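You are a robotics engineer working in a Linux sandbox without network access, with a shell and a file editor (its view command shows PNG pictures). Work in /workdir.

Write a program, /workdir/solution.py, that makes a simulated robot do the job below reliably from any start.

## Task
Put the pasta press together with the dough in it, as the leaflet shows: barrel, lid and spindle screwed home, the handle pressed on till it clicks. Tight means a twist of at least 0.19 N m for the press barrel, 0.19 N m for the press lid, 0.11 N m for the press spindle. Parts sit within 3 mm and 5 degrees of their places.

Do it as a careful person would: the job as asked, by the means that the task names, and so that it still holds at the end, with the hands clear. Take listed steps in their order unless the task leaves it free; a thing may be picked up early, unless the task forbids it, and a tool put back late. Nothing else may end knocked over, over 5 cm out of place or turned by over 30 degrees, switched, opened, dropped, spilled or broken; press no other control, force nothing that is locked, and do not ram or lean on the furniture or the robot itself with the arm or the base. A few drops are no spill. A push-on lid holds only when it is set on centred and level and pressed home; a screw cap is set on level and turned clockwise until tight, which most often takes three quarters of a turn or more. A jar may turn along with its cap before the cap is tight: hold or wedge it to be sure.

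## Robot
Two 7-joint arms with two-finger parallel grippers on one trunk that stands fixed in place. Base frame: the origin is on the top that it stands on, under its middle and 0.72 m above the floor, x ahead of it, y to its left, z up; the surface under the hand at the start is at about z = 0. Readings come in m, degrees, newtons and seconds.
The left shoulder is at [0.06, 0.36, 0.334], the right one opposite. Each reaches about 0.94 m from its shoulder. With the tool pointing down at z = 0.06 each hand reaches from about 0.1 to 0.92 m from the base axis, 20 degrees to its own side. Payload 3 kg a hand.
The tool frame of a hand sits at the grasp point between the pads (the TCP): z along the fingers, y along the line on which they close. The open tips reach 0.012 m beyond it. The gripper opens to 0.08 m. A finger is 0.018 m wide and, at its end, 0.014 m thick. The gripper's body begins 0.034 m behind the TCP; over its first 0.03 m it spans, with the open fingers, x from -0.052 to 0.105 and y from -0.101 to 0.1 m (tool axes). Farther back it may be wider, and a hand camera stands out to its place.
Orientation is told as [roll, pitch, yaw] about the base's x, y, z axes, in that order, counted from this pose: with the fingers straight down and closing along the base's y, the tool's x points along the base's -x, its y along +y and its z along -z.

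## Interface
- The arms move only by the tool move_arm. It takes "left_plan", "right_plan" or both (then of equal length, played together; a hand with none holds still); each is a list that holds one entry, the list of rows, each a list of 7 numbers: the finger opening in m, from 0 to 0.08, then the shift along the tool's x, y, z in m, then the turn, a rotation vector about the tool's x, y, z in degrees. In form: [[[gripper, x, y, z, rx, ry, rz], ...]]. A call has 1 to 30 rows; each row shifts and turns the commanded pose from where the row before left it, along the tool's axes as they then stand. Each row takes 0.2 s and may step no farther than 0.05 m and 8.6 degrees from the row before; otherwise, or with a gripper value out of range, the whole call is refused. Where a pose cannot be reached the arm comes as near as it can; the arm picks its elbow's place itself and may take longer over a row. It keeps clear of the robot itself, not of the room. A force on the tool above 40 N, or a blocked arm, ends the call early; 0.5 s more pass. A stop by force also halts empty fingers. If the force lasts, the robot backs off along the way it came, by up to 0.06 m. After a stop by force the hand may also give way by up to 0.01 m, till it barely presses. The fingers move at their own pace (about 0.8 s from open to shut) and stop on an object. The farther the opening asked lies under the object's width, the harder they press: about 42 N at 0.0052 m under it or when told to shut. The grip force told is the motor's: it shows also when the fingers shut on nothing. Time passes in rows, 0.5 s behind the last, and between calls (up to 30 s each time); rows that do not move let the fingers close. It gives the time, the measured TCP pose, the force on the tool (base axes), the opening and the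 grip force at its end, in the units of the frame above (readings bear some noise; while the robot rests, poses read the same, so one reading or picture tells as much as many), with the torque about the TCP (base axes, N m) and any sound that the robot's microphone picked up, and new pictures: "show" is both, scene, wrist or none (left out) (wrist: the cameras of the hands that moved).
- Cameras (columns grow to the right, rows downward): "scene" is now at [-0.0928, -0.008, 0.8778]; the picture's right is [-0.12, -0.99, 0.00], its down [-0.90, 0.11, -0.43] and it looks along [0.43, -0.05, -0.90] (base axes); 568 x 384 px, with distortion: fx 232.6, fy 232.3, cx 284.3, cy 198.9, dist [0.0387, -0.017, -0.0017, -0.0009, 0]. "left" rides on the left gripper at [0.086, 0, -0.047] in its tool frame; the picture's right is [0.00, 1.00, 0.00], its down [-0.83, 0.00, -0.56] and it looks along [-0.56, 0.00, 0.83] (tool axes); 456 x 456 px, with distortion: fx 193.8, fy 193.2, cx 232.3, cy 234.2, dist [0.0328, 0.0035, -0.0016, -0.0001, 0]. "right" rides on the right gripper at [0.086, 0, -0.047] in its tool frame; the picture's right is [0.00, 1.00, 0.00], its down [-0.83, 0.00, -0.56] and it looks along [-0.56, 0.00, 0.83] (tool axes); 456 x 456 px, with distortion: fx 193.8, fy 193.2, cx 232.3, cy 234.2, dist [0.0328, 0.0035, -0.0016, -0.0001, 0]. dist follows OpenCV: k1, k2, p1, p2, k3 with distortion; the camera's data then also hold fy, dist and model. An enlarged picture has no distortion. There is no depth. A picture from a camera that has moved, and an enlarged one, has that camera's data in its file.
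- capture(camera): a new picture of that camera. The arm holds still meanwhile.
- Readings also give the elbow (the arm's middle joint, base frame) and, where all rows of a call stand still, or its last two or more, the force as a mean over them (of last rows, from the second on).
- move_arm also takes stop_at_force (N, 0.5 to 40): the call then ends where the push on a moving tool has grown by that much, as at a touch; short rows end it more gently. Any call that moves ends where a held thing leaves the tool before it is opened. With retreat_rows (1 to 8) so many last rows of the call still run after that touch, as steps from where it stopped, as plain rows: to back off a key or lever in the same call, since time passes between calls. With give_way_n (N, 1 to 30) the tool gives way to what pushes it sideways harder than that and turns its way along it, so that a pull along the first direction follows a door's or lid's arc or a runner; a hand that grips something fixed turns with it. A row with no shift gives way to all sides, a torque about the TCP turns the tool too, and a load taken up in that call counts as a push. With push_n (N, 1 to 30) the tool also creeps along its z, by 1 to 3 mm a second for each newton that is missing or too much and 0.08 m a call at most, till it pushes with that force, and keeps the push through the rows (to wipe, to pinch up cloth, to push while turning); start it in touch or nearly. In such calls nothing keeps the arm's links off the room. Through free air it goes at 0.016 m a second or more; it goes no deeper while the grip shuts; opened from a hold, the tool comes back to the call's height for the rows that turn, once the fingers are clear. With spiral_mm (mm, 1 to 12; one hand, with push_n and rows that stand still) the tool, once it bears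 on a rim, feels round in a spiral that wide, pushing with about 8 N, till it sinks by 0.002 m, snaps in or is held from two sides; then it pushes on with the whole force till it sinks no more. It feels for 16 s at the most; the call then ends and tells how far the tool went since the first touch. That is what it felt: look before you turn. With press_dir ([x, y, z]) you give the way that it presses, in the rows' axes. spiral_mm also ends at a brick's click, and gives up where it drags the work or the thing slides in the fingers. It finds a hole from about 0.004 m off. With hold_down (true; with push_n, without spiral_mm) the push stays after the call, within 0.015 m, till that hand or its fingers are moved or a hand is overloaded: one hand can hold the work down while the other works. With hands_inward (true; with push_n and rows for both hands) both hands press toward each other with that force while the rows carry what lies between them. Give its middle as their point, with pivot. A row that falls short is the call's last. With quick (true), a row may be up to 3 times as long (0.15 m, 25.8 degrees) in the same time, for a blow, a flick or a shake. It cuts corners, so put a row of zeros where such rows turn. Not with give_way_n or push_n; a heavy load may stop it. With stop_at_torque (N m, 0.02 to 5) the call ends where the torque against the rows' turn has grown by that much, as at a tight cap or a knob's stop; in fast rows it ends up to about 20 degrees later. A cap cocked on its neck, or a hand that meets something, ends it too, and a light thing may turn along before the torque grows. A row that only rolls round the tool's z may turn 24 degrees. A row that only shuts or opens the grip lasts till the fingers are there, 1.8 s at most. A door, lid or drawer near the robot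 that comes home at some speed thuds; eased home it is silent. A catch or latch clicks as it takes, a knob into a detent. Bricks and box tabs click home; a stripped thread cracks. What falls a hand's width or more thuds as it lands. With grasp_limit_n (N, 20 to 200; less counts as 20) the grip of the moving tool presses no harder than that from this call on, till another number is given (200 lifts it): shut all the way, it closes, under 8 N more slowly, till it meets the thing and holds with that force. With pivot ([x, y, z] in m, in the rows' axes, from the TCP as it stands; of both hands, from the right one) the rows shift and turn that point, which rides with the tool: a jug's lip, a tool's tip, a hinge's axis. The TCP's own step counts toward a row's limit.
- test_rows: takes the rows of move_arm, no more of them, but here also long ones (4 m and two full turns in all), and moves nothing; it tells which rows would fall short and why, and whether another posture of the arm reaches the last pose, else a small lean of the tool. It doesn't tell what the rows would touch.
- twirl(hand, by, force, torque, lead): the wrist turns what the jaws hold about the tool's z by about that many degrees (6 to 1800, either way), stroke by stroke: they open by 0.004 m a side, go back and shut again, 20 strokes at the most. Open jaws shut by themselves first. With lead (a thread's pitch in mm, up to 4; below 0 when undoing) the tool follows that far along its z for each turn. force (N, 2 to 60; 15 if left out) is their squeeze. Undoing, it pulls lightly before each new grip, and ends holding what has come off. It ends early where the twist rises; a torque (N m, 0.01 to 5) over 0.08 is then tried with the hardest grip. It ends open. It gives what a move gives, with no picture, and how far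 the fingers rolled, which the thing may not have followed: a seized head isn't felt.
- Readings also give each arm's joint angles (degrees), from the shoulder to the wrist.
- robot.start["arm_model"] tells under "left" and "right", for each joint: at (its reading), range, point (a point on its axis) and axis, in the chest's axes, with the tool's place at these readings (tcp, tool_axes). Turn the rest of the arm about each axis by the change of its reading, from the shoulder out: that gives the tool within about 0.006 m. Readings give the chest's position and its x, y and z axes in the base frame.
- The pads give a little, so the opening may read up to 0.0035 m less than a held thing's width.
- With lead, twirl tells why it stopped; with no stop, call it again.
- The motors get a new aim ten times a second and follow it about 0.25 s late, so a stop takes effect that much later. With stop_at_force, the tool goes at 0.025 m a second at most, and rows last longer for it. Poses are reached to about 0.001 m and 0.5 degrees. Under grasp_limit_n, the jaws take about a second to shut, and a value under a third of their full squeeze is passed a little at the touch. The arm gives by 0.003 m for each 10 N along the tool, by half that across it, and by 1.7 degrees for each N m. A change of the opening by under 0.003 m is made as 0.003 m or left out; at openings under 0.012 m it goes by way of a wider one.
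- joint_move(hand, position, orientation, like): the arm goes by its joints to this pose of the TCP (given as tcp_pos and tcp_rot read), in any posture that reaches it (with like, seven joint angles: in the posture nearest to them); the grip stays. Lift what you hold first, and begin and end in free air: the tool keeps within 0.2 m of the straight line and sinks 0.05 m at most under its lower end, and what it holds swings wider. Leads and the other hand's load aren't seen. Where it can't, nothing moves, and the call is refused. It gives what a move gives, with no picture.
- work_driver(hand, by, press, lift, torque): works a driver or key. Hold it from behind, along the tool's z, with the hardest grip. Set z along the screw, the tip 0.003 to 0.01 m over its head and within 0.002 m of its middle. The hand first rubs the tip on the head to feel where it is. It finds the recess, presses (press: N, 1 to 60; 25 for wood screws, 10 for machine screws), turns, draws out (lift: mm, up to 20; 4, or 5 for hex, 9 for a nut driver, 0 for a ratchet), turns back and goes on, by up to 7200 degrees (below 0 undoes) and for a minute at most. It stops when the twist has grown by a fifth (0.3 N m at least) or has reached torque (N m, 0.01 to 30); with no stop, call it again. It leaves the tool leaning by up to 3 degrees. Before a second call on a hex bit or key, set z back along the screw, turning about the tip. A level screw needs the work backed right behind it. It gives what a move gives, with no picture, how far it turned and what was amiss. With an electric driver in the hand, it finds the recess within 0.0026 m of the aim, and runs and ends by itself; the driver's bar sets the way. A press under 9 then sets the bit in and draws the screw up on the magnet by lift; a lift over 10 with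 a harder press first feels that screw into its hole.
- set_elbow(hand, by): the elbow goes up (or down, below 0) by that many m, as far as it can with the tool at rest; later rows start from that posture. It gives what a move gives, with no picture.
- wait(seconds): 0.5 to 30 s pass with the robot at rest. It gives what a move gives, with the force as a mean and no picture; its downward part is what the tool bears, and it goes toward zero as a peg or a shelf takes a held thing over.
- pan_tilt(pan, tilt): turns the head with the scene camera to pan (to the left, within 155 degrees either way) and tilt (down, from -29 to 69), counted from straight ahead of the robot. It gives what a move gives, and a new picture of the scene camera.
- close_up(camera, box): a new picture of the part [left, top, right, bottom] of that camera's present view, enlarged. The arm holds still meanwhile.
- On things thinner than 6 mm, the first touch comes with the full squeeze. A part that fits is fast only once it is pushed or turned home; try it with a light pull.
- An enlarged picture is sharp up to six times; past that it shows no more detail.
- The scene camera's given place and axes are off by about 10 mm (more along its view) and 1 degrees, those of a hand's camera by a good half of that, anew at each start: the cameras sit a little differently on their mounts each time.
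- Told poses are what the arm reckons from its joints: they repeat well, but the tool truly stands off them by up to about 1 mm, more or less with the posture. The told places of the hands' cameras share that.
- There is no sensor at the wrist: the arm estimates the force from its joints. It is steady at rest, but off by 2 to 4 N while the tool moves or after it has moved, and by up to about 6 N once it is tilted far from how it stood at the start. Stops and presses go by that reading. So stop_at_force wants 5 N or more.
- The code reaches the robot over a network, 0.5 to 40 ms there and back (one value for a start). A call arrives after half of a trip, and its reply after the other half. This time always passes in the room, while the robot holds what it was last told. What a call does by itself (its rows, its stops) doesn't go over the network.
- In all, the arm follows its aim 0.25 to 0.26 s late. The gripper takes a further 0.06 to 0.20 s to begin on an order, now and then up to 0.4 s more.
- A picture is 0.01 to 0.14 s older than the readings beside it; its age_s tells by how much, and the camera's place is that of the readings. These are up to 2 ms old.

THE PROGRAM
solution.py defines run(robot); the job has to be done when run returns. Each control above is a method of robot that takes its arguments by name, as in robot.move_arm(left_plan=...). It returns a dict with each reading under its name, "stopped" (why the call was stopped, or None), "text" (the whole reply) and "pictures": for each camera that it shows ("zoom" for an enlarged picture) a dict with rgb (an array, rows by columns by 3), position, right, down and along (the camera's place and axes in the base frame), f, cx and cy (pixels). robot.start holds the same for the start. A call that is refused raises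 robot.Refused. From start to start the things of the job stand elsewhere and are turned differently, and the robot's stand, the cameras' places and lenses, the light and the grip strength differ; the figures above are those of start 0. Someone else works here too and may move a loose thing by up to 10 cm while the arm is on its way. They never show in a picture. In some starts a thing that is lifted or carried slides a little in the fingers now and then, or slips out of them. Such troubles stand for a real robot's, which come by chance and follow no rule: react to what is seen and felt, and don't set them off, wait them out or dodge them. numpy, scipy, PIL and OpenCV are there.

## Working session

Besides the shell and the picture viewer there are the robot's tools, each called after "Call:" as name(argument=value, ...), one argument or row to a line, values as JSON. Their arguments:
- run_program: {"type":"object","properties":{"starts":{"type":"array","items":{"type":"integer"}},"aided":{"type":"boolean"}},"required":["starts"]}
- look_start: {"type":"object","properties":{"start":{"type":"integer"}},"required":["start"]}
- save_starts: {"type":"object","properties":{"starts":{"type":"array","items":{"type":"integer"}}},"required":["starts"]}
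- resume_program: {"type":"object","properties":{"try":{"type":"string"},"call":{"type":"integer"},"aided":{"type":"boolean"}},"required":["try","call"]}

Start 0 reads:
t: 0.0
left_tcp_pos: [0.4697, 0.2114, 0.3544]
left_tcp_rot: [-0.1, -0.1, 0.2]
left_ft_force: [0.0, 0.0, 0.0]
left_wrist_torque: [0.0, 0.0, 0.0]
left_gripper_width: 0.08
left_gripper_force: 0.1
left_joint angles: [9.6, -20.7, 9.5, 136.9, 3.8, 63.5, 17.0]
left_elbow: [0.0221, 0.3531, 0.658]
right_tcp_pos: [0.5163, -0.2004, 0.3552]
right_tcp_rot: [0.0, 0.0, 0.0]
right_ft_force: [0.0, 0.0, 0.0]
right_wrist_torque: [0.0, 0.0, 0.0]
right_gripper_width: 0.08
right_gripper_force: 0.1
right_joint angles: [13.6, -12.0, 5.4, 128.5, 1.3, 63.4, 18.3]
right_elbow: [0.072, -0.3489, 0.66]
chest position: [0.0002, 0.0001, 0.3339]
chest axes: [[1.0, 0.0, 0.0], [0.0, 1.0, 0.0], [0.0, 0.0, 1.0]]
head pan, tilt: [-6.8, 64.6]
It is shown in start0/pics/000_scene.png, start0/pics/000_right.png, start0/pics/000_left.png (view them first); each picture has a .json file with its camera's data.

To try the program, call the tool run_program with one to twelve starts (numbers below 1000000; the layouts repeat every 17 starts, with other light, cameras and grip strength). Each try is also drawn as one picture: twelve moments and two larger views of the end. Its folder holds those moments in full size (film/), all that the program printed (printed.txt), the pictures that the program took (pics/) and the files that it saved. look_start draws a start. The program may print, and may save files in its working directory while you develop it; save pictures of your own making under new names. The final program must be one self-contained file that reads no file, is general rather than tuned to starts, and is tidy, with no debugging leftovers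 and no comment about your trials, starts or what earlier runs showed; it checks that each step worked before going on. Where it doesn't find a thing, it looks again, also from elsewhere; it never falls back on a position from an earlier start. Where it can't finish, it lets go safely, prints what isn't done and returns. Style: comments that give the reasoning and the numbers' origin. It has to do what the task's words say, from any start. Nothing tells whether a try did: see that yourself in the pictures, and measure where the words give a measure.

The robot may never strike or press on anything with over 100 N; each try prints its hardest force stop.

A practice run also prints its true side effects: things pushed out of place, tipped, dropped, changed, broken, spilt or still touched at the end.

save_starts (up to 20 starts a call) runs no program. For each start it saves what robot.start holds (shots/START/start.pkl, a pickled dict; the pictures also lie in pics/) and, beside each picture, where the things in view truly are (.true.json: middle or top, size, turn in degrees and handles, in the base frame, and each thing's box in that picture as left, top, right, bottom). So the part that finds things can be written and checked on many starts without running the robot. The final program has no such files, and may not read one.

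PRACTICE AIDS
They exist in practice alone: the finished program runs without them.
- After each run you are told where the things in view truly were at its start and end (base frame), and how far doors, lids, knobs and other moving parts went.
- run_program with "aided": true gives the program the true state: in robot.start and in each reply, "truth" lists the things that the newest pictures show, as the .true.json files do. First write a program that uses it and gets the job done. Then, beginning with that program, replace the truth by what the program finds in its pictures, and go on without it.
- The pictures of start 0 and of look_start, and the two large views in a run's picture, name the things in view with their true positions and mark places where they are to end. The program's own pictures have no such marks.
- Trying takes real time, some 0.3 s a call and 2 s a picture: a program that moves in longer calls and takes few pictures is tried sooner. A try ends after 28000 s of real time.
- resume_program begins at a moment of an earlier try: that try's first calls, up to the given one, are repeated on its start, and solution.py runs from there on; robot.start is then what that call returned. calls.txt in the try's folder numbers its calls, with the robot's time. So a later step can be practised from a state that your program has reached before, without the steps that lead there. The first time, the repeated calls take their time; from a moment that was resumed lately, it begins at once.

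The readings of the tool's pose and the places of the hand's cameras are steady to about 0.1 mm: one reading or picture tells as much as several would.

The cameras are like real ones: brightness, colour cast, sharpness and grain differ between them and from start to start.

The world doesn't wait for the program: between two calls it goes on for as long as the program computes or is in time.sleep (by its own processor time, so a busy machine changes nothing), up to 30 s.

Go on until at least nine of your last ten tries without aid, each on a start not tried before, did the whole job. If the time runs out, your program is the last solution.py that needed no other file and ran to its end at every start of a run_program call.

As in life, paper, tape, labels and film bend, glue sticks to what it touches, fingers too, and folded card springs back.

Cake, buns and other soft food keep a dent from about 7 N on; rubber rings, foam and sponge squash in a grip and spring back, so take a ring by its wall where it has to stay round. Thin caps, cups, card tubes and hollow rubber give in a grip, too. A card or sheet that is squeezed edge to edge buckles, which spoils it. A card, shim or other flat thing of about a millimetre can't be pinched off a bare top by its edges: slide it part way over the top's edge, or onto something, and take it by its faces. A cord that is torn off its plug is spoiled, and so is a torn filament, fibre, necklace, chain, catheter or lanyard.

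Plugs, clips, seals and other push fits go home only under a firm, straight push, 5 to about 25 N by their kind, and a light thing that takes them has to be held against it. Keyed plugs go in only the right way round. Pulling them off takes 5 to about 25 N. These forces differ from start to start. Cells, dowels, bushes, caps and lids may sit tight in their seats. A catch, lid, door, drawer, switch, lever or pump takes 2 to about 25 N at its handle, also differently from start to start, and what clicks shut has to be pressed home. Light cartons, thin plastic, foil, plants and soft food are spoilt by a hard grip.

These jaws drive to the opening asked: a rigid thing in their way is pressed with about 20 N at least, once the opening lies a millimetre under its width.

```bash
cd /workdir; ls -laR . | head -60; cat start0/pics/*.json; nproc; free -g; python3 -V; python3 -c "import cv2,numpy,scipy;print(cv2.__version__,numpy.__version__,scipy.__version__)"
```

```text
.:
total 16
drwxr-xr-x  4 agent agent 4096 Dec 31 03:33 .
drwxr-xr-x 22 root  root  4096 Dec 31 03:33 ..
drwxr-xr-x  2 agent agent 4096 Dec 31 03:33 pics
drwxr-xr-x  3 agent agent 4096 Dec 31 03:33 start0

./pics:
total 8
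drwxr-xr-x 2 agent agent 4096 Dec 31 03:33 .
drwxr-xr-x 4 agent agent 4096 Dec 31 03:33 ..

./start0:
total 12
drwxr-xr-x 3 agent agent 4096 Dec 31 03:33 .
drwxr-xr-x 4 agent agent 4096 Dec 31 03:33 ..
drwxr-xr-x 2 agent agent 4096 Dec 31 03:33 pics

./start0/pics:
total 972
drwxr-xr-x 2 agent agent   4096 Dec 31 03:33 .
drwxr-xr-x 3 agent agent   4096 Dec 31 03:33 ..
-rw-r--r-- 1 agent agent    274 Jan  1  1970 000_left.json
-rw-r--r-- 1 agent agent 323064 Jan  1  1970 000_left.png
-rw-r--r-- 1 agent agent    271 Jan  1  1970 000_right.json
-rw-r--r-- 1 agent agent 279069 Jan  1  1970 000_right.png
-rw-r--r-- 1 agent agent    278 Jan  1  1970 000_scene.json
-rw-r--r-- 1 agent agent 364818 Jan  1  1970 000_scene.png
{"position": [0.3846, 0.2096, 0.401], "right": [-0.0023, 1.0, -0.0009], "down": [0.8263, 0.0024, 0.5632], "along": [0.5632, 0.0005, -0.8264], "f": 193.8, "cx": 232.3, "cy": 234.2, "fy": 193.2, "dist": [0.0328, 0.0035, -0.0016, -0.0001, 0], "model": "radial", "age_s": 0.036}{"position": [0.431, -0.1998, 0.4036], "right": [0.0007, 1.0, 0.0005], "down": [0.8272, -0.0009, 0.5619], "along": [0.5619, 0.0, -0.8272], "f": 193.8, "cx": 232.3, "cy": 234.2, "fy": 193.2, "dist": [0.0328, 0.0035, -0.0016, -0.0001, 0], "model": "radial", "age_s": 0.041}{"position": [-0.0928, -0.008, 0.8778], "right": [-0.1187, -0.9929, 0.0], "down": [-0.8969, 0.1072, -0.4291], "along": [0.426, -0.0509, -0.9033], "f": 232.6, "cx": 284.3, "cy": 198.9, "fy": 232.3, "dist": [0.0387, -0.017, -0.0017, -0.0009, 0], "model": "radial", "age_s": 0.026}2
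               total        used        free      shared  buff/cache   available
Mem:               3           0           3           0           0           3
Swap:              0           0           0
Python 3.13.15
4.12.0 2.3.5 1.16.1
```

View /workdir/start0/pics/000_scene.png

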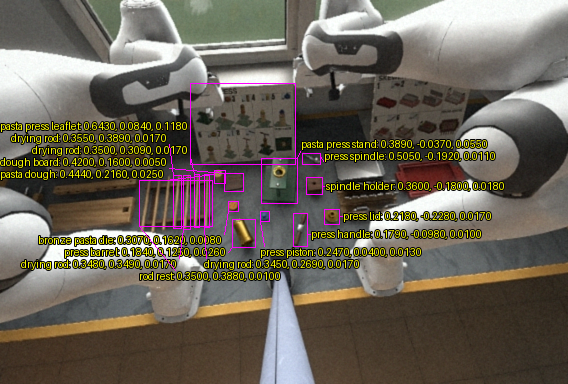

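View /workdir/start0/pics/000_right.png

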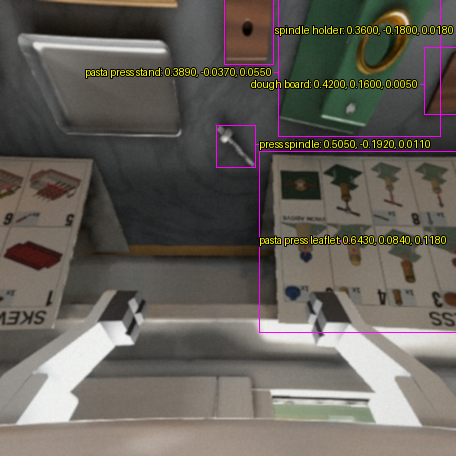

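View /workdir/start0/pics/000_left.png

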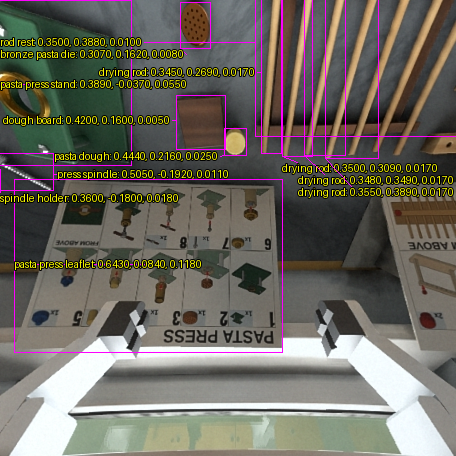

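Call:
save_starts(
  starts=[0,1,2,3,4,5,6,7,8,9,10,11,12,13,14,15,16],
)

```text
shots/0: start.pkl, pics/000_scene.true.json, pics/000_right.true.json, pics/000_left.true.json
shots/1: start.pkl, pics/000_scene.true.json, pics/000_right.true.json, pics/000_left.true.json
shots/2: start.pkl, pics/000_scene.true.json, pics/000_right.true.json, pics/000_left.true.json
shots/3: start.pkl, pics/000_scene.true.json, pics/000_right.true.json, pics/000_left.true.json
shots/4: start.pkl, pics/000_scene.true.json, pics/000_right.true.json, pics/000_left.true.json
shots/5: start.pkl, pics/000_scene.true.json, pics/000_right.true.json, pics/000_left.true.json
shots/6: start.pkl, pics/000_scene.true.json, pics/000_right.true.json, pics/000_left.true.json
shots/7: start.pkl, pics/000_scene.true.json, pics/000_right.true.json, pics/000_left.true.json
shots/8: start.pkl, pics/000_scene.true.json, pics/000_right.true.json, pics/000_left.true.json
shots/9: start.pkl, pics/000_scene.true.json, pics/000_right.true.json, pics/000_left.true.json
shots/10: start.pkl, pics/000_scene.true.json, pics/000_right.true.json, pics/000_left.true.json
shots/11: start.pkl, pics/000_scene.true.json, pics/000_right.true.json, pics/000_left.true.json
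shots/12: start.pkl, pics/000_scene.true.json, pics/000_right.true.json, pics/000_left.true.json
shots/13: start.pkl, pics/000_scene.true.json, pics/000_right.true.json, pics/000_left.true.json
shots/14: start.pkl, pics/000_scene.true.json, pics/000_right.true.json, pics/000_left.true.json
shots/15: start.pkl, pics/000_scene.true.json, pics/000_right.true.json, pics/000_left.true.json
shots/16: start.pkl, pics/000_scene.true.json, pics/000_right.true.json, pics/000_left.true.json
```

```bash
cd /workdir; ls -R shots/0; cat shots/0/pics/000_scene.true.json; echo; python3 -c "
import pickle
s=pickle.load(open('shots/0/start.pkl','rb'))
for k,v in s.items():
    if k=='pictures':
        for c,p in v.items(): print(c,{a:(b if a!='rgb' else b.shape) for a,b in p.items()})
    else: print(k,':',v)
"
```

```text
shots/0:
pics
start.pkl

shots/0/pics:
000_left.json
000_left.png
000_left.true.json
000_right.json
000_right.png
000_right.true.json
000_scene.json
000_scene.png
000_scene.true.json
{"time_s": 0.0, "things": [{"name": "pasta press stand", "centre": [0.389, -0.037, 0.055], "size": [0.17, 0.14, 0.11], "yaw": -11.0, "tilt": 0, "foot_top_z": [0.0, 0.11], "box": [261, 158, 297, 203]}, {"name": "bronze pasta die", "centre": [0.307, 0.162, 0.008], "size": [0.038, 0.038, 0.016], "yaw": 10.0, "tilt": 0, "foot_top_z": [0.0, 0.016], "box": [228, 201, 238, 211]}, {"name": "pasta dough", "centre": [0.444, 0.216, 0.025], "size": [0.035, 0.035, 0.05], "yaw": -94.0, "tilt": 0, "foot_top_z": [0.0, 0.05], "box": [214, 170, 225, 183]}, {"name": "press piston", "centre": [0.247, 0.04, 0.013], "size": [0.038, 0.038, 0.026], "yaw": 76.0, "tilt": 0, "foot_top_z": [0.0, 0.026], "box": [260, 211, 269, 221]}, {"name": "press barrel", "centre": [0.184, 0.125, 0.026], "size": [0.054, 0.054, 0.095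], "yaw": 20.0, "tilt": 93, "foot_top_z": [-0.004, 0.055], "box": [232, 219, 255, 247]}, {"name": "press lid", "centre": [0.218, -0.228, 0.017], "size": [0.055, 0.055, 0.034], "yaw": 100.0, "tilt": 0, "foot_top_z": [0.0, 0.034], "box": [324, 209, 339, 224]}, {"name": "press spindle", "centre": [0.505, -0.192, 0.011], "size": [0.026, 0.026, 0.094], "yaw": 117.0, "tilt": 84, "foot_top_z": [-0.011, 0.032], "box": [302, 153, 320, 164]}, {"name": "press handle", "centre": [0.179, -0.098, 0.01], "size": [0.14, 0.022, 0.019], "yaw": 156.0, "tilt": 0, "foot_top_z": [0.0, 0.019], "box": [293, 213, 307, 246]}, {"name": "pasta press leaflet", "centre": [0.643, 0.084, 0.118], "size": [0.42, 0.235, 0.236], "yaw": -92.0, "tilt": 0, "foot_top_z": [0.0, 0.236], "box": [190, 83, 295, 164]}, {"name": "dough board", "centre": [0.42, 0.16, 0.005], "size": [0.075, 0.075, 0.01], "yaw": -86.0, "tilt": 0, "foot_top_z": [0.0, 0.01], "box": [224, 173, 243, 191]}, {"name": "drying rod", "centre": [0.345, 0.269, 0.017], "size": [0.01, 0.24, 0.01], "yaw": -90.0, "tilt": 11, "foot_top_z": [0.011, 0.023], "box": [204, 174, 209, 227]}, {"name": "drying rod", "centre": [0.35, 0.309, 0.017], "size": [0.01, 0.24, 0.01], "yaw": -90.0, "tilt": 11, "foot_top_z": [0.011, 0.023], "box": [194, 174, 199, 227]}, {"name": "spindle holder", "centre": [0.36, -0.18, 0.018], "size": [0.06, 0.06, 0.036], "yaw": -90.0, "tilt": 0, "foot_top_z": [0.0, 0.036], "box": [306, 177, 322, 194]}, {"name": "drying rod", "centre": [0.348, 0.349, 0.017], "size": [0.01, 0.24, 0.01], "yaw": -90.0, "tilt": 11, "foot_top_z": [0.011, 0.023], "box": [183, 175, 190, 229]}, {"name": "drying rod", "centre": [0.355, 0.389, 0.017], "size": [0.01, 0.24, 0.01], "yaw": -90.0, "tilt": 11, "foot_top_z": [0.011, 0.023], "box": [173, 175, 181, 228]},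 {"name": "rod rest", "centre": [0.35, 0.388, 0.01], "size": [0.27, 0.174, 0.019], "yaw": -90.0, "tilt": 0, "foot_top_z": [0.0, 0.019], "box": [139, 180, 212, 226]}]}
stopped : None
text : t: 0.0
left_tcp_pos: [0.4697, 0.2114, 0.3544]
left_tcp_rot: [-0.1, -0.1, 0.2]
left_ft_force: [0.0, 0.0, 0.0]
left_wrist_torque: [0.0, 0.0, 0.0]
left_gripper_width: 0.08
left_gripper_force: 0.1
left_joint angles: [9.6, -20.7, 9.5, 136.9, 3.8, 63.5, 17.0]
left_elbow: [0.0221, 0.3531, 0.658]
right_tcp_pos: [0.5163, -0.2004, 0.3552]
right_tcp_rot: [0.0, 0.0, 0.0]
right_ft_force: [0.0, 0.0, 0.0]
right_wrist_torque: [0.0, 0.0, 0.0]
right_gripper_width: 0.08
right_gripper_force: 0.1
right_joint angles: [13.6, -12.0, 5.4, 128.5, 1.3, 63.4, 18.3]
right_elbow: [0.072, -0.3489, 0.66]
chest position: [0.0002, 0.0001, 0.3339]
chest axes: [[1.0, 0.0, 0.0], [0.0, 1.0, 0.0], [0.0, 0.0, 1.0]]
head pan, tilt: [-6.8, 64.6]
t : 0.0
left_tcp_pos : [0.4697, 0.2114, 0.3544]
left_tcp_rot : [-0.1, -0.1, 0.2]
left_ft_force : [0.0, 0.0, 0.0]
left_wrist_torque : [0.0, 0.0, 0.0]
left_gripper_width : 0.08
left_gripper_force : 0.1
left_joint angles : [9.6, -20.7, 9.5, 136.9, 3.8, 63.5, 17.0]
left_elbow : [0.0221, 0.3531, 0.658]
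right_tcp_pos : [0.5163, -0.2004, 0.3552]
right_tcp_rot : [0.0, 0.0, 0.0]
right_ft_force : [0.0, 0.0, 0.0]
right_wrist_torque : [0.0, 0.0, 0.0]
right_gripper_width : 0.08
right_gripper_force : 0.1
right_joint angles : [13.6, -12.0, 5.4, 128.5, 1.3, 63.4, 18.3]
right_elbow : [0.072, -0.3489, 0.66]
chest position : [0.0002, 0.0001, 0.3339]
chest axes : [[1.0, 0.0, 0.0], [0.0, 1.0, 0.0], [0.0, 0.0, 1.0]]
head pan, tilt : [-6.8, 64.6]
scene {'position': array([-0.0928, -0.008 ,  0.8778]), 'right': array([-0.1187, -0.9929,  0.    ]), 'down': array([-0.8969,  0.1072, -0.4291]), 'along': array([ 0.426 , -0.0509, -0.9033]), 'f': 232.6, 'cx': 284.3, 'cy': 198.9, 'fy': 232.3, 'dist': array([ 0.0387, -0.017 , -0.0017, -0.0009,  0.    ]), 'model': 'radial', 'age_s': 0.026, 'rgb': (384, 568, 3)}
right {'position': array([ 0.431 , -0.1998,  0.4036]), 'right': array([7.e-04, 1.e+00, 5.e-04]), 'down': array([ 0.8272, -0.0009,  0.5619]), 'along': array([ 0.5619,  0.    , -0.8272]), 'f': 193.8, 'cx': 232.3, 'cy': 234.2, 'fy': 193.2, 'dist': array([ 0.0328,  0.0035, -0.0016, -0.0001,  0.    ]), 'model': 'radial', 'age_s': 0.041, 'rgb': (456, 456, 3)}
left {'position': array([0.3846, 0.2096, 0.401 ]), 'right': array([-2.3e-03,  1.0e+00, -9.0e-04]), 'down': array([0.8263, 0.0024, 0.5632]), 'along': array([ 5.632e-01,  5.000e-04, -8.264e-01]), 'f': 193.8, 'cx': 232.3, 'cy': 234.2, 'fy': 193.2, 'dist': array([ 0.0328,  0.0035, -0.0016, -0.0001,  0.    ]), 'model': 'radial', 'age_s': 0.036, 'rgb': (456, 456, 3)}
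arm_model : {'left': {'at': [9.61, -20.74, 9.51, 136.95, 3.82, 63.46, 16.99], 'range': [[-164.0, 164.0], [-99.0, 99.0], [-164.0, 164.0], [6.0, 174.0], [-164.0, 164.0], [-33.0, 179.0], [-209.0, 119.0]], 'point': [[0.06, 0.36, 0.0], [0.06, 0.36, 0.0], [-0.0503, 0.3787, 0.2956], [0.0224, 0.3525, 0.3244], [0.3851, 0.2371, 0.2272], [0.3851, 0.2371, 0.2272], [0.4695, 0.2114, 0.1204]], 'axis': [[0.0, 0.0, -1.0], [0.167, 0.986, 0.0], [0.3491, -0.0591, -0.9352], [0.3171, 0.9466, 0.0585], [-0.8571, 0.2596, 0.445], [0.2893, 0.9572, -0.0012], [-0.0016, 0.0017, 1.0]], 'slides': [False, False, False, False, False, False, False], 'tcp': [0.4696, 0.2113, 0.0204], 'tool_axes': [[-1.0, -0.0031, -0.0015], [-0.0031, 1.0, -0.0017], [0.0016, -0.0017, -1.0]]}, 'right': {'at': [13.56, -12.04, 5.42, 128.55, 1.25, 63.44, 18.3], 'range': [[-164.0, 164.0], [-99.0, 99.0], [-164.0, 164.0], [6.0, 174.0], [-164.0, 164.0], [-33.0, 179.0], [-209.0, 119.0]], 'point': [[0.06, -0.36, 0.0], [0.06, -0.36, 0.0], [-0.0041, -0.3755, 0.3091], [0.0722, -0.349, 0.3262], [0.4328, -0.2279, 0.2283], [0.4328, -0.2279, 0.2283], [0.5163, -0.2003, 0.1213]], 'axis': [[0.0, 0.0, 1.0], [-0.2345, 0.9721, 0.0], [-0.2027, -0.0489, 0.978], [-0.3232, 0.9461, -0.0197], [0.8492, 0.2808, -0.4472], [-0.314, 0.9494, -0.0001], [0.0, -0.0001, -1.0]], 'slides': [False, False, False, False, False, False, False], 'tcp': [0.5163, -0.2003, 0.0213], 'tool_axes': [[-1.0, 0.0, 0.0], [0.0, 1.0, -0.0001], [0.0, -0.0001, -1.0]]}}
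```

```bash
cd /workdir; cat > /tmp/t.py <<'E'
import json,glob
for s in range(17):
    print('---',s)
    seen={}
    for c in ['scene','left','right']:
        for t in json.load(open(f'shots/{s}/pics/000_{c}.true.json'))['things']:
            seen.setdefault((t['name'],tuple(t['centre'])),t)
    for k,t in seen.items():
        if 'rod' in t['name']: continue
        print('  %-22s'%t['name'],t['centre'],t['size'],t['yaw'],t['tilt'],t['foot_top_z'], {a:b for a,b in t.items() if a not in('name','centre','size','yaw','tilt','foot_top_z','box')} or '')
E
python3 /tmp/t.py
python3 -c "
import pickle,numpy as np
from PIL import Image
ims=[]
for s in range(17):
    d=pickle.load(open(f'shots/{s}/start.pkl','rb'))
    ims.append(np.array(Image.fromarray(d['pictures']['scene']['rgb'][60:290,120:450]).resize((660,460),Image.LANCZOS)))
ims.append(ims[0]*0)
for k in range(2):
    Image.fromarray(np.vstack([np.hstack(ims[9*k+3*i:9*k+3*i+3]) for i in range(3)])).save(f'/tmp/m{k}.png')
"
```

```text
--- 0
  pasta press stand      [0.389, -0.037, 0.055] [0.17, 0.14, 0.11] -11.0 0 [0.0, 0.11] 
  bronze pasta die       [0.307, 0.162, 0.008] [0.038, 0.038, 0.016] 10.0 0 [0.0, 0.016] 
  pasta dough            [0.444, 0.216, 0.025] [0.035, 0.035, 0.05] -94.0 0 [0.0, 0.05] 
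  press piston           [0.247, 0.04, 0.013] [0.038, 0.038, 0.026] 76.0 0 [0.0, 0.026] 
  press barrel           [0.184, 0.125, 0.026] [0.054, 0.054, 0.095] 20.0 93 [-0.004, 0.055] 
  press lid              [0.218, -0.228, 0.017] [0.055, 0.055, 0.034] 100.0 0 [0.0, 0.034] 
  press spindle          [0.505, -0.192, 0.011] [0.026, 0.026, 0.094] 117.0 84 [-0.011, 0.032] 
  press handle           [0.179, -0.098, 0.01] [0.14, 0.022, 0.019] 156.0 0 [0.0, 0.019] 
  pasta press leaflet    [0.643, 0.084, 0.118] [0.42, 0.235, 0.236] -92.0 0 [0.0, 0.236] 
  dough board            [0.42, 0.16, 0.005] [0.075, 0.075, 0.01] -86.0 0 [0.0, 0.01] 
  spindle holder         [0.36, -0.18, 0.018] [0.06, 0.06, 0.036] -90.0 0 [0.0, 0.036] 
--- 1
  pasta press stand      [0.413, 0.015, 0.055] [0.17, 0.14, 0.11] -175.0 0 [0.0, 0.11] 
  bronze pasta die       [0.127, 0.097, 0.008] [0.038, 0.038, 0.016] 121.0 0 [0.0, 0.016] 
  pasta dough            [0.456, -0.104, 0.025] [0.035, 0.035, 0.05] 119.0 0 [0.0, 0.05] 
  press piston           [0.102, -0.008, 0.013] [0.038, 0.038, 0.026] 5.0 0 [0.0, 0.026] 
  press barrel           [0.267, 0.146, 0.026] [0.054, 0.054, 0.095] 98.0 93 [-0.004, 0.055] 
  press lid              [0.233, -0.218, 0.017] [0.055, 0.055, 0.034] -118.0 0 [0.0, 0.034] 
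  press spindle          [0.183, -0.174, 0.011] [0.026, 0.026, 0.094] -83.0 84 [-0.012, 0.033] 
  press handle           [0.132, -0.095, 0.01] [0.14, 0.022, 0.019] -169.0 0 [0.0, 0.019] 
  pasta press leaflet    [0.654, 0.042, 0.118] [0.42, 0.235, 0.236] -90.0 0 [0.0, 0.236] 
  drip pan               [0.428, -0.39, 0.013] [0.204, 0.116, 0.026] -90.0 0 [0.0, 0.026] 
  spindle holder         [0.36, -0.18, 0.018] [0.06, 0.06, 0.036] -90.0 0 [0.0, 0.036] 
  notched rail           [0.322, -0.39, 0.036] [0.216, 0.003, 0.06] -90.0 0 [0.006, 0.066] 
  dough board            [0.42, 0.16, 0.005] [0.075, 0.075, 0.01] -86.0 0 [0.0, 0.01] 
  notched rail           [0.267, -0.39, 0.036] [0.216, 0.003, 0.06] -90.0 0 [0.006, 0.066] 
--- 2
  pasta press stand      [0.385, -0.088, 0.055] [0.17, 0.14, 0.11] -3.0 0 [0.0, 0.11] 
  bronze pasta die       [0.247, -0.211, 0.008] [0.038, 0.038, 0.016] 175.0 0 [0.0, 0.016] 
  pasta dough            [0.272, 0.025, 0.025] [0.035, 0.035, 0.05] 173.0 0 [0.0, 0.05] 
  press piston           [0.161, -0.266, 0.013] [0.038, 0.038, 0.026] -140.0 0 [0.0, 0.026] 
  press barrel           [0.182, -0.027, 0.026] [0.054, 0.054, 0.095] 180.0 93 [-0.004, 0.055] 
  press lid              [0.258, -0.29, 0.017] [0.055, 0.055, 0.034] -119.0 0 [0.0, 0.034] 
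  press spindle          [0.425, -0.228, 0.01] [0.026, 0.026, 0.094] 174.0 84 [-0.01, 0.03] 
  press handle           [0.1, -0.173, 0.01] [0.14, 0.022, 0.019] 18.0 0 [0.0, 0.019] 
  pasta press leaflet    [0.635, -0.105, 0.118] [0.42, 0.235, 0.236] -87.0 0 [0.0, 0.236] 
  dough board            [0.42, 0.06, 0.005] [0.075, 0.075, 0.01] -86.0 0 [0.0, 0.01] 
  spindle holder         [0.36, -0.28, 0.018] [0.06, 0.06, 0.036] -90.0 0 [0.0, 0.036] 
  notched rail           [0.322, -0.49, 0.036] [0.216, 0.003, 0.06] -90.0 0 [0.006, 0.066] 
  drip pan               [0.428, -0.49, 0.013] [0.204, 0.116, 0.026] -90.0 0 [0.0, 0.026] 
--- 3
  pasta press stand      [0.353, 0.007, 0.055] [0.17, 0.14, 0.11] -93.0 0 [0.0, 0.11] 
  bronze pasta die       [0.27, -0.211, 0.008] [0.038, 0.038, 0.016] 174.0 0 [0.0, 0.016] 
  pasta dough            [0.471, 0.093, 0.025] [0.035, 0.035, 0.05] -87.0 0 [0.0, 0.05] 
  press piston           [0.229, 0.083, 0.013] [0.038, 0.038, 0.026] 67.0 0 [0.0, 0.026] 
  press barrel           [0.108, 0.083, 0.026] [0.054, 0.054, 0.095] -52.0 93 [-0.004, 0.055] 
  press lid              [0.199, -0.219, 0.017] [0.055, 0.055, 0.034] -75.0 0 [0.0, 0.034] 
  press spindle          [0.453, -0.055, 0.016] [0.026, 0.026, 0.094] -36.0 95 [-0.001, 0.034] 
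  press handle           [0.14, -0.064, 0.01] [0.14, 0.022, 0.019] 8.0 0 [0.0, 0.019] 
  dough board            [0.42, 0.16, 0.005] [0.075, 0.075, 0.01] -86.0 0 [0.0, 0.01] 
--- 4
  pasta press stand      [0.315, 0.084, 0.055] [0.17, 0.14, 0.11] -90.0 0 [0.0, 0.11] 
  bronze pasta die       [0.191, 0.17, 0.008] [0.038, 0.038, 0.016] 145.0 0 [0.0, 0.016] 
  pasta dough            [0.473, 0.118, 0.025] [0.035, 0.035, 0.05] 101.0 0 [0.0, 0.05] 
  press piston           [0.449, -0.029, 0.013] [0.038, 0.038, 0.026] 153.0 0 [0.0, 0.026] 
  press barrel           [0.143, 0.071, 0.026] [0.054, 0.054, 0.095] 123.0 93 [-0.004, 0.055] 
  press lid              [0.265, 0.278, 0.017] [0.055, 0.055, 0.034] -47.0 0 [0.0, 0.034] 
  press spindle          [0.471, -0.112, 0.011] [0.026, 0.026, 0.094] 49.0 84 [-0.012, 0.033] 
  press handle           [0.231, -0.092, 0.01] [0.14, 0.022, 0.019] -61.0 0 [0.0, 0.019] 
  dough board            [0.42, 0.26, 0.005] [0.075, 0.075, 0.01] -86.0 0 [0.0, 0.01] 
  pasta press leaflet    [0.657, 0.092, 0.118] [0.42, 0.235, 0.236] -91.0 0 [0.0, 0.236] 
  drip pan               [0.428, -0.29, 0.013] [0.204, 0.116, 0.026] -90.0 0 [0.0, 0.026] 
  notched rail           [0.322, -0.29, 0.036] [0.216, 0.003, 0.06] -90.0 0 [0.006, 0.066] 
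--- 5
  pasta press stand      [0.401, -0.011, 0.055] [0.17, 0.14, 0.11] -153.0 0 [0.0, 0.11] 
  bronze pasta die       [0.172, 0.139, 0.008] [0.038, 0.038, 0.016] -144.0 0 [0.0, 0.016] 
  pasta dough            [0.302, 0.203, 0.025] [0.035, 0.035, 0.05] -61.0 0 [0.0, 0.05] 
  press piston           [0.135, -0.092, 0.013] [0.038, 0.038, 0.026] 92.0 0 [0.0, 0.026] 
  press barrel           [0.159, 0.02, 0.026] [0.054, 0.054, 0.095] 1.0 93 [-0.004, 0.055] 
  press lid              [0.063, -0.133, 0.017] [0.055, 0.055, 0.034] -94.0 0 [0.0, 0.034] 
  press spindle          [0.256, 0.092, 0.011] [0.026, 0.026, 0.094] 142.0 84 [-0.012, 0.033] 
  press handle           [0.25, -0.063, 0.01] [0.14, 0.022, 0.019] 93.0 0 [0.0, 0.019] 
  pasta press leaflet    [0.647, 0.005, 0.118] [0.42, 0.235, 0.236] -91.0 0 [0.0, 0.236] 
--- 6
  pasta press stand      [0.407, -0.504, 0.055] [0.17, 0.14, 0.11] 7.0 0 [0.0, 0.11] 
  bronze pasta die       [0.196, -0.362, 0.008] [0.038, 0.038, 0.016] -153.0 0 [0.0, 0.016] 
  pasta dough            [0.406, -0.378, 0.017] [0.035, 0.035, 0.05] -150.0 90 [-0.002, 0.037] 
  press piston           [0.267, -0.59, 0.013] [0.038, 0.038, 0.026] -103.0 0 [0.0, 0.026] 
  press barrel           [0.192, -0.278, 0.026] [0.054, 0.054, 0.095] 176.0 93 [-0.004, 0.055] 
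  press lid              [0.281, -0.669, 0.017] [0.055, 0.055, 0.034] 103.0 0 [0.0, 0.034] 
  press spindle          [0.169, -0.625, 0.01] [0.026, 0.026, 0.094] -110.0 84 [-0.01, 0.03] 
  press handle           [0.188, -0.486, 0.01] [0.14, 0.022, 0.019] 170.0 0 [0.0, 0.019] 
  rack handle            [0.209, -0.78, 0.045] [0.016, 0.072, 0.076] 0.0 0 [0.008, 0.083] 
  rack handle            [0.209, -0.9, 0.045] [0.016, 0.072, 0.076] 0.0 0 [0.008, 0.083] 
  notched rail           [0.267, -0.84, 0.036] [0.216, 0.003, 0.06] -90.0 0 [0.006, 0.066] 
--- 7
  pasta press stand      [0.36, -0.01, 0.055] [0.17, 0.14, 0.11] -90.0 0 [0.0, 0.11] 
  bronze pasta die       [0.061, 0.075, 0.008] [0.038, 0.038, 0.016] 148.0 0 [0.0, 0.016] 
  pasta dough            [0.483, 0.108, 0.017] [0.035, 0.035, 0.05] 13.0 90 [-0.004, 0.039] 
  press piston           [0.209, 0.131, 0.013] [0.038, 0.038, 0.026] 161.0 0 [0.0, 0.026] 
  press barrel           [0.169, -0.063, 0.026] [0.054, 0.054, 0.095] -56.0 93 [-0.004, 0.055] 
  press lid              [0.247, -0.199, 0.017] [0.055, 0.055, 0.034] -6.0 0 [0.0, 0.034] 
  press spindle          [0.483, -0.019, 0.011] [0.026, 0.026, 0.094] 163.0 84 [-0.012, 0.033] 
  press handle           [0.321, 0.173, 0.01] [0.14, 0.022, 0.019] -129.0 0 [0.0, 0.019] 
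  pasta press leaflet    [0.652, 0.074, 0.118] [0.42, 0.235, 0.236] -88.0 0 [0.0, 0.236] 
  dough board            [0.435, 0.187, 0.005] [0.075, 0.075, 0.01] -77.0 0 [0.0, 0.01] 
  spindle holder         [0.36, -0.18, 0.018] [0.06, 0.06, 0.036] -90.0 0 [0.0, 0.036] 
  drip pan               [0.428, -0.39, 0.013] [0.204, 0.116, 0.026] -90.0 0 [0.0, 0.026] 
--- 8
  pasta press stand      [0.36, -0.085, 0.055] [0.17, 0.14, 0.11] 180.0 0 [0.0, 0.11] 
  bronze pasta die       [0.304, 0.069, 0.008] [0.038, 0.038, 0.016] -113.0 0 [0.0, 0.016] 
  pasta dough            [0.433, -0.201, 0.025] [0.035, 0.035, 0.05] -29.0 0 [0.0, 0.05] 
  press piston           [0.178, 0.096, 0.013] [0.038, 0.038, 0.026] 12.0 0 [0.0, 0.026] 
  press barrel           [0.144, 0.006, 0.026] [0.054, 0.054, 0.095] -163.0 93 [-0.004, 0.055] 
  press lid              [0.261, -0.306, 0.017] [0.055, 0.055, 0.034] -29.0 0 [0.0, 0.034] 
  press spindle          [0.077, -0.122, 0.01] [0.026, 0.026, 0.094] 157.0 84 [-0.01, 0.03] 
  press handle           [0.187, -0.183, 0.01] [0.14, 0.022, 0.019] -178.0 0 [0.0, 0.019] 
  pasta press leaflet    [0.609, -0.138, 0.118] [0.42, 0.235, 0.236] -91.0 0 [0.0, 0.236] 
  notched rail           [0.322, -0.49, 0.036] [0.216, 0.003, 0.06] -90.0 0 [0.006, 0.066] 
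  drip pan               [0.428, -0.49, 0.013] [0.204, 0.116, 0.026] -90.0 0 [0.0, 0.026] 
  notched rail           [0.267, -0.49, 0.036] [0.216, 0.003, 0.06] -90.0 0 [0.006, 0.066] 
  spindle holder         [0.36, -0.28, 0.018] [0.06, 0.06, 0.036] -90.0 0 [0.0, 0.036] 
  rail holder            [0.265, -0.49, 0.01] [0.232, 0.14, 0.02] -90.0 0 [0.0, 0.02] 
  dough board            [0.42, 0.06, 0.005] [0.075, 0.075, 0.01] -86.0 0 [0.0, 0.01] 
--- 9
  pasta press stand      [0.355, -0.122, 0.055] [0.17, 0.14, 0.11] -97.0 0 [0.0, 0.11] 
  bronze pasta die       [0.116, -0.082, 0.008] [0.038, 0.038, 0.016] 179.0 0 [0.0, 0.016] 
  pasta dough            [0.504, 0.034, 0.021] [0.035, 0.035, 0.05] 79.0 81 [-0.007, 0.048] 
  press piston           [0.28, 0.048, 0.013] [0.038, 0.038, 0.026] 179.0 0 [0.0, 0.026] 
  press barrel           [0.189, 0.063, 0.026] [0.054, 0.054, 0.095] -3.0 93 [-0.004, 0.055] 
  press lid              [0.167, -0.241, 0.017] [0.055, 0.055, 0.034] -64.0 0 [0.0, 0.034] 
  press spindle          [0.226, -0.061, 0.01] [0.026, 0.026, 0.094] -148.0 84 [-0.01, 0.03] 
  press handle           [0.48, -0.131, 0.01] [0.14, 0.022, 0.019] -96.0 0 [0.0, 0.019] 
  pasta press leaflet    [0.641, -0.155, 0.118] [0.42, 0.235, 0.236] -91.0 0 [0.0, 0.236] 
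  spindle holder         [0.36, -0.28, 0.018] [0.06, 0.06, 0.036] -90.0 0 [0.0, 0.036] 
  drip pan               [0.428, -0.49, 0.013] [0.204, 0.116, 0.026] -90.0 0 [0.0, 0.026] 
  dough board            [0.418, 0.03, 0.005] [0.075, 0.075, 0.01] -94.0 0 [0.0, 0.01] 
  notched rail           [0.322, -0.49, 0.036] [0.216, 0.003, 0.06] -90.0 0 [0.006, 0.066] 
--- 10
  pasta press stand      [0.406, -0.051, 0.055] [0.17, 0.14, 0.11] -8.0 0 [0.0, 0.11] 
  bronze pasta die       [0.205, -0.112, 0.008] [0.038, 0.038, 0.016] 55.0 0 [0.0, 0.016] 
  pasta dough            [0.141, -0.063, 0.025] [0.035, 0.035, 0.05] -74.0 0 [0.0, 0.05] 
  press piston           [0.291, 0.192, 0.013] [0.038, 0.038, 0.026] 112.0 0 [0.0, 0.026] 
  press barrel           [0.15, 0.203, 0.026] [0.054, 0.054, 0.095] 144.0 93 [-0.004, 0.055] 
  press lid              [0.185, -0.219, 0.017] [0.055, 0.055, 0.034] 76.0 0 [0.0, 0.034] 
  press spindle          [0.284, -0.214, 0.011] [0.026, 0.026, 0.094] -22.0 84 [-0.012, 0.033] 
  press handle           [0.203, 0.079, 0.01] [0.14, 0.022, 0.019] 151.0 0 [0.0, 0.019] 
  pasta press leaflet    [0.654, -0.004, 0.118] [0.42, 0.235, 0.236] -91.0 0 [0.0, 0.236] 
  drip pan               [0.428, -0.39, 0.013] [0.204, 0.116, 0.026] -90.0 0 [0.0, 0.026] 
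  notched rail           [0.322, -0.39, 0.036] [0.216, 0.003, 0.06] -90.0 0 [0.006, 0.066] 
  spindle holder         [0.36, -0.18, 0.018] [0.06, 0.06, 0.036] -90.0 0 [0.0, 0.036] 
  notched rail           [0.267, -0.39, 0.036] [0.216, 0.003, 0.06] -90.0 0 [0.006, 0.066] 
  rack handle            [0.209, -0.33, 0.045] [0.016, 0.072, 0.076] 0.0 0 [0.008, 0.083] 
  rail holder            [0.265, -0.39, 0.01] [0.232, 0.14, 0.02] -90.0 0 [0.0, 0.02] 
  dough board            [0.42, 0.16, 0.005] [0.075, 0.075, 0.01] -86.0 0 [0.0, 0.01] 
--- 11
  pasta press stand      [0.41, -0.016, 0.055] [0.17, 0.14, 0.11] 17.0 0 [0.0, 0.11] 
  bronze pasta die       [0.311, 0.132, 0.008] [0.038, 0.038, 0.016] 132.0 0 [0.0, 0.016] 
  pasta dough            [0.385, 0.212, 0.025] [0.035, 0.035, 0.05] -48.0 0 [0.0, 0.05] 
  press piston           [0.185, 0.216, 0.013] [0.038, 0.038, 0.026] -79.0 0 [0.0, 0.026] 
  press barrel           [0.224, 0.106, 0.026] [0.054, 0.054, 0.095] -102.0 93 [-0.004, 0.055] 
  press lid              [0.173, -0.083, 0.017] [0.055, 0.055, 0.034] 135.0 0 [0.0, 0.034] 
  press spindle          [0.192, -0.179, 0.011] [0.026, 0.026, 0.094] 78.0 84 [-0.009, 0.03] 
  press handle           [0.268, -0.034, 0.01] [0.14, 0.022, 0.019] 86.0 0 [0.0, 0.019] 
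  pasta press leaflet    [0.651, 0.002, 0.118] [0.42, 0.235, 0.236] -89.0 0 [0.0, 0.236] 
  dough board            [0.42, 0.16, 0.005] [0.075, 0.075, 0.01] -86.0 0 [0.0, 0.01] 
--- 12
  pasta press stand      [0.417, 0.072, 0.055] [0.17, 0.14, 0.11] -99.0 0 [0.0, 0.11] 
  bronze pasta die       [0.25, 0.272, 0.008] [0.038, 0.038, 0.016] -176.0 0 [0.0, 0.016] 
  pasta dough            [0.314, 0.234, 0.025] [0.035, 0.035, 0.05] 91.0 0 [0.0, 0.05] 
  press piston           [0.244, -0.106, 0.013] [0.038, 0.038, 0.026] -110.0 0 [0.0, 0.026] 
  press barrel           [0.07, 0.219, 0.026] [0.054, 0.054, 0.095] -153.0 93 [-0.004, 0.055] 
  press lid              [0.272, 0.133, 0.017] [0.055, 0.055, 0.034] 119.0 0 [0.0, 0.034] 
  press spindle          [0.272, -0.006, 0.011] [0.026, 0.026, 0.094] -28.0 84 [-0.012, 0.033] 
  press handle           [0.126, -0.022, 0.01] [0.14, 0.022, 0.019] -43.0 0 [0.0, 0.019] 
  skewer rack leaflet    [0.649, -0.58, 0.118] [0.42, 0.235, 0.236] -90.0 0 [0.0, 0.236] 
  drip pan               [0.428, -0.29, 0.013] [0.204, 0.116, 0.026] -90.0 0 [0.0, 0.026] 
--- 13
  pasta press stand      [0.354, -0.019, 0.055] [0.17, 0.14, 0.11] -91.0 0 [0.0, 0.11] 
  bronze pasta die       [0.153, 0.187, 0.008] [0.038, 0.038, 0.016] 7.0 0 [0.0, 0.016] 
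  pasta dough            [0.482, -0.146, 0.025] [0.035, 0.035, 0.05] -127.0 0 [0.0, 0.05] 
  press piston           [0.235, -0.017, 0.013] [0.038, 0.038, 0.026] 66.0 0 [0.0, 0.026] 
  press barrel           [0.288, 0.178, 0.026] [0.054, 0.054, 0.095] 68.0 93 [-0.004, 0.055] 
  press lid              [0.182, -0.124, 0.017] [0.055, 0.055, 0.034] -110.0 0 [0.0, 0.034] 
  press spindle          [0.471, -0.001, 0.01] [0.026, 0.026, 0.094] 125.0 84 [-0.01, 0.03] 
  press handle           [0.136, 0.037, 0.01] [0.14, 0.022, 0.019] -62.0 0 [0.0, 0.019] 
  dough board            [0.42, 0.16, 0.005] [0.075, 0.075, 0.01] -86.0 0 [0.0, 0.01] 
  pasta press leaflet    [0.649, -0.01, 0.118] [0.42, 0.235, 0.236] -90.0 0 [0.0, 0.236] 
--- 14
  pasta press stand      [0.414, 0.008, 0.055] [0.17, 0.14, 0.11] -80.0 0 [0.0, 0.11] 
  bronze pasta die       [0.28, 0.12, 0.008] [0.038, 0.038, 0.016] -169.0 0 [0.0, 0.016] 
  pasta dough            [0.219, 0.194, 0.025] [0.035, 0.035, 0.05] 19.0 0 [0.0, 0.05] 
  press piston           [0.162, 0.133, 0.013] [0.038, 0.038, 0.026] -179.0 0 [0.0, 0.026] 
  press barrel           [0.136, -0.059, 0.026] [0.054, 0.054, 0.095] 88.0 93 [-0.004, 0.055] 
  press lid              [0.206, -0.219, 0.017] [0.055, 0.055, 0.034] -27.0 0 [0.0, 0.034] 
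  press spindle          [0.459, -0.209, 0.011] [0.026, 0.026, 0.094] -168.0 84 [-0.012, 0.033] 
  press handle           [0.277, -0.018, 0.01] [0.14, 0.022, 0.019] -67.0 0 [0.0, 0.019] 
  pasta press leaflet    [0.643, 0.096, 0.118] [0.42, 0.235, 0.236] -87.0 0 [0.0, 0.236] 
  spindle holder         [0.36, -0.18, 0.018] [0.06, 0.06, 0.036] -90.0 0 [0.0, 0.036] 
  drip pan               [0.428, -0.39, 0.013] [0.204, 0.116, 0.026] -90.0 0 [0.0, 0.026] 
  notched rail           [0.322, -0.39, 0.036] [0.216, 0.003, 0.06] -90.0 0 [0.006, 0.066] 
  dough board            [0.42, 0.16, 0.005] [0.075, 0.075, 0.01] -86.0 0 [0.0, 0.01] 
  notched rail           [0.267, -0.39, 0.036] [0.216, 0.003, 0.06] -90.0 0 [0.006, 0.066] 
--- 15
  pasta press stand      [0.326, -0.02, 0.055] [0.17, 0.14, 0.11] -81.0 0 [0.0, 0.11] 
  bronze pasta die       [0.099, 0.044, 0.008] [0.038, 0.038, 0.016] 89.0 0 [0.0, 0.016] 
  pasta dough            [0.298, 0.134, 0.025] [0.035, 0.035, 0.05] 45.0 0 [0.0, 0.05] 
  press piston           [0.094, 0.184, 0.013] [0.038, 0.038, 0.026] 77.0 0 [0.0, 0.026] 
  press barrel           [0.196, 0.143, 0.026] [0.054, 0.054, 0.095] 99.0 93 [-0.004, 0.055] 
  press lid              [0.27, -0.212, 0.017] [0.055, 0.055, 0.034] 12.0 0 [0.0, 0.034] 
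  press spindle          [0.126, -0.178, 0.011] [0.026, 0.026, 0.094] 98.0 84 [-0.012, 0.033] 
  press handle           [0.145, -0.051, 0.01] [0.14, 0.022, 0.019] -150.0 0 [0.0, 0.019] 
  pasta press leaflet    [0.625, 0.016, 0.118] [0.42, 0.235, 0.236] -85.0 0 [0.0, 0.236] 
  spindle holder         [0.36, -0.18, 0.018] [0.06, 0.06, 0.036] -90.0 0 [0.0, 0.036] 
  drip pan               [0.428, -0.39, 0.013] [0.204, 0.116, 0.026] -90.0 0 [0.0, 0.026] 
  dough board            [0.42, 0.16, 0.005] [0.075, 0.075, 0.01] -86.0 0 [0.0, 0.01] 
  notched rail           [0.322, -0.39, 0.036] [0.216, 0.003, 0.06] -90.0 0 [0.006, 0.066] 
--- 16
  pasta press stand      [0.362, -0.135, 0.055] [0.17, 0.14, 0.11] -16.0 0 [0.0, 0.11] 
  bronze pasta die       [0.279, 0.091, 0.008] [0.038, 0.038, 0.016] 78.0 0 [0.0, 0.016] 
  pasta dough            [0.173, 0.096, 0.025] [0.035, 0.035, 0.05] -18.0 0 [0.0, 0.05] 
  press piston           [0.143, -0.016, 0.013] [0.038, 0.038, 0.026] 68.0 0 [0.0, 0.026] 
  press barrel           [0.143, -0.123, 0.026] [0.054, 0.054, 0.095] 106.0 93 [-0.004, 0.055] 
  press lid              [0.139, -0.245, 0.017] [0.055, 0.055, 0.034] 36.0 0 [0.0, 0.034] 
  press spindle          [0.27, 0.019, 0.011] [0.026, 0.026, 0.094] 65.0 84 [-0.012, 0.033] 
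  press handle           [0.215, -0.146, 0.01] [0.14, 0.022, 0.019] -87.0 0 [0.0, 0.019] 
  pasta press leaflet    [0.612, -0.154, 0.118] [0.42, 0.235, 0.236] -87.0 0 [0.0, 0.236] 
  spindle holder         [0.36, -0.28, 0.018] [0.06, 0.06, 0.036] -90.0 0 [0.0, 0.036] 
  notched rail           [0.322, -0.49, 0.036] [0.216, 0.003, 0.06] -90.0 0 [0.006, 0.066] 
  drip pan               [0.428, -0.49, 0.013] [0.204, 0.116, 0.026] -90.0 0 [0.0, 0.026] 
  rack handle            [0.209, -0.43, 0.045] [0.016, 0.072, 0.076] 0.0 0 [0.008, 0.083] 
  dough board            [0.42, 0.06, 0.005] [0.075, 0.075, 0.01] -86.0 0 [0.0, 0.01] 
  notched rail           [0.267, -0.49, 0.036] [0.216, 0.003, 0.06] -90.0 0 [0.006, 0.066] 
  rail holder            [0.265, -0.49, 0.01] [0.232, 0.14, 0.02] -90.0 0 [0.0, 0.02] 
```

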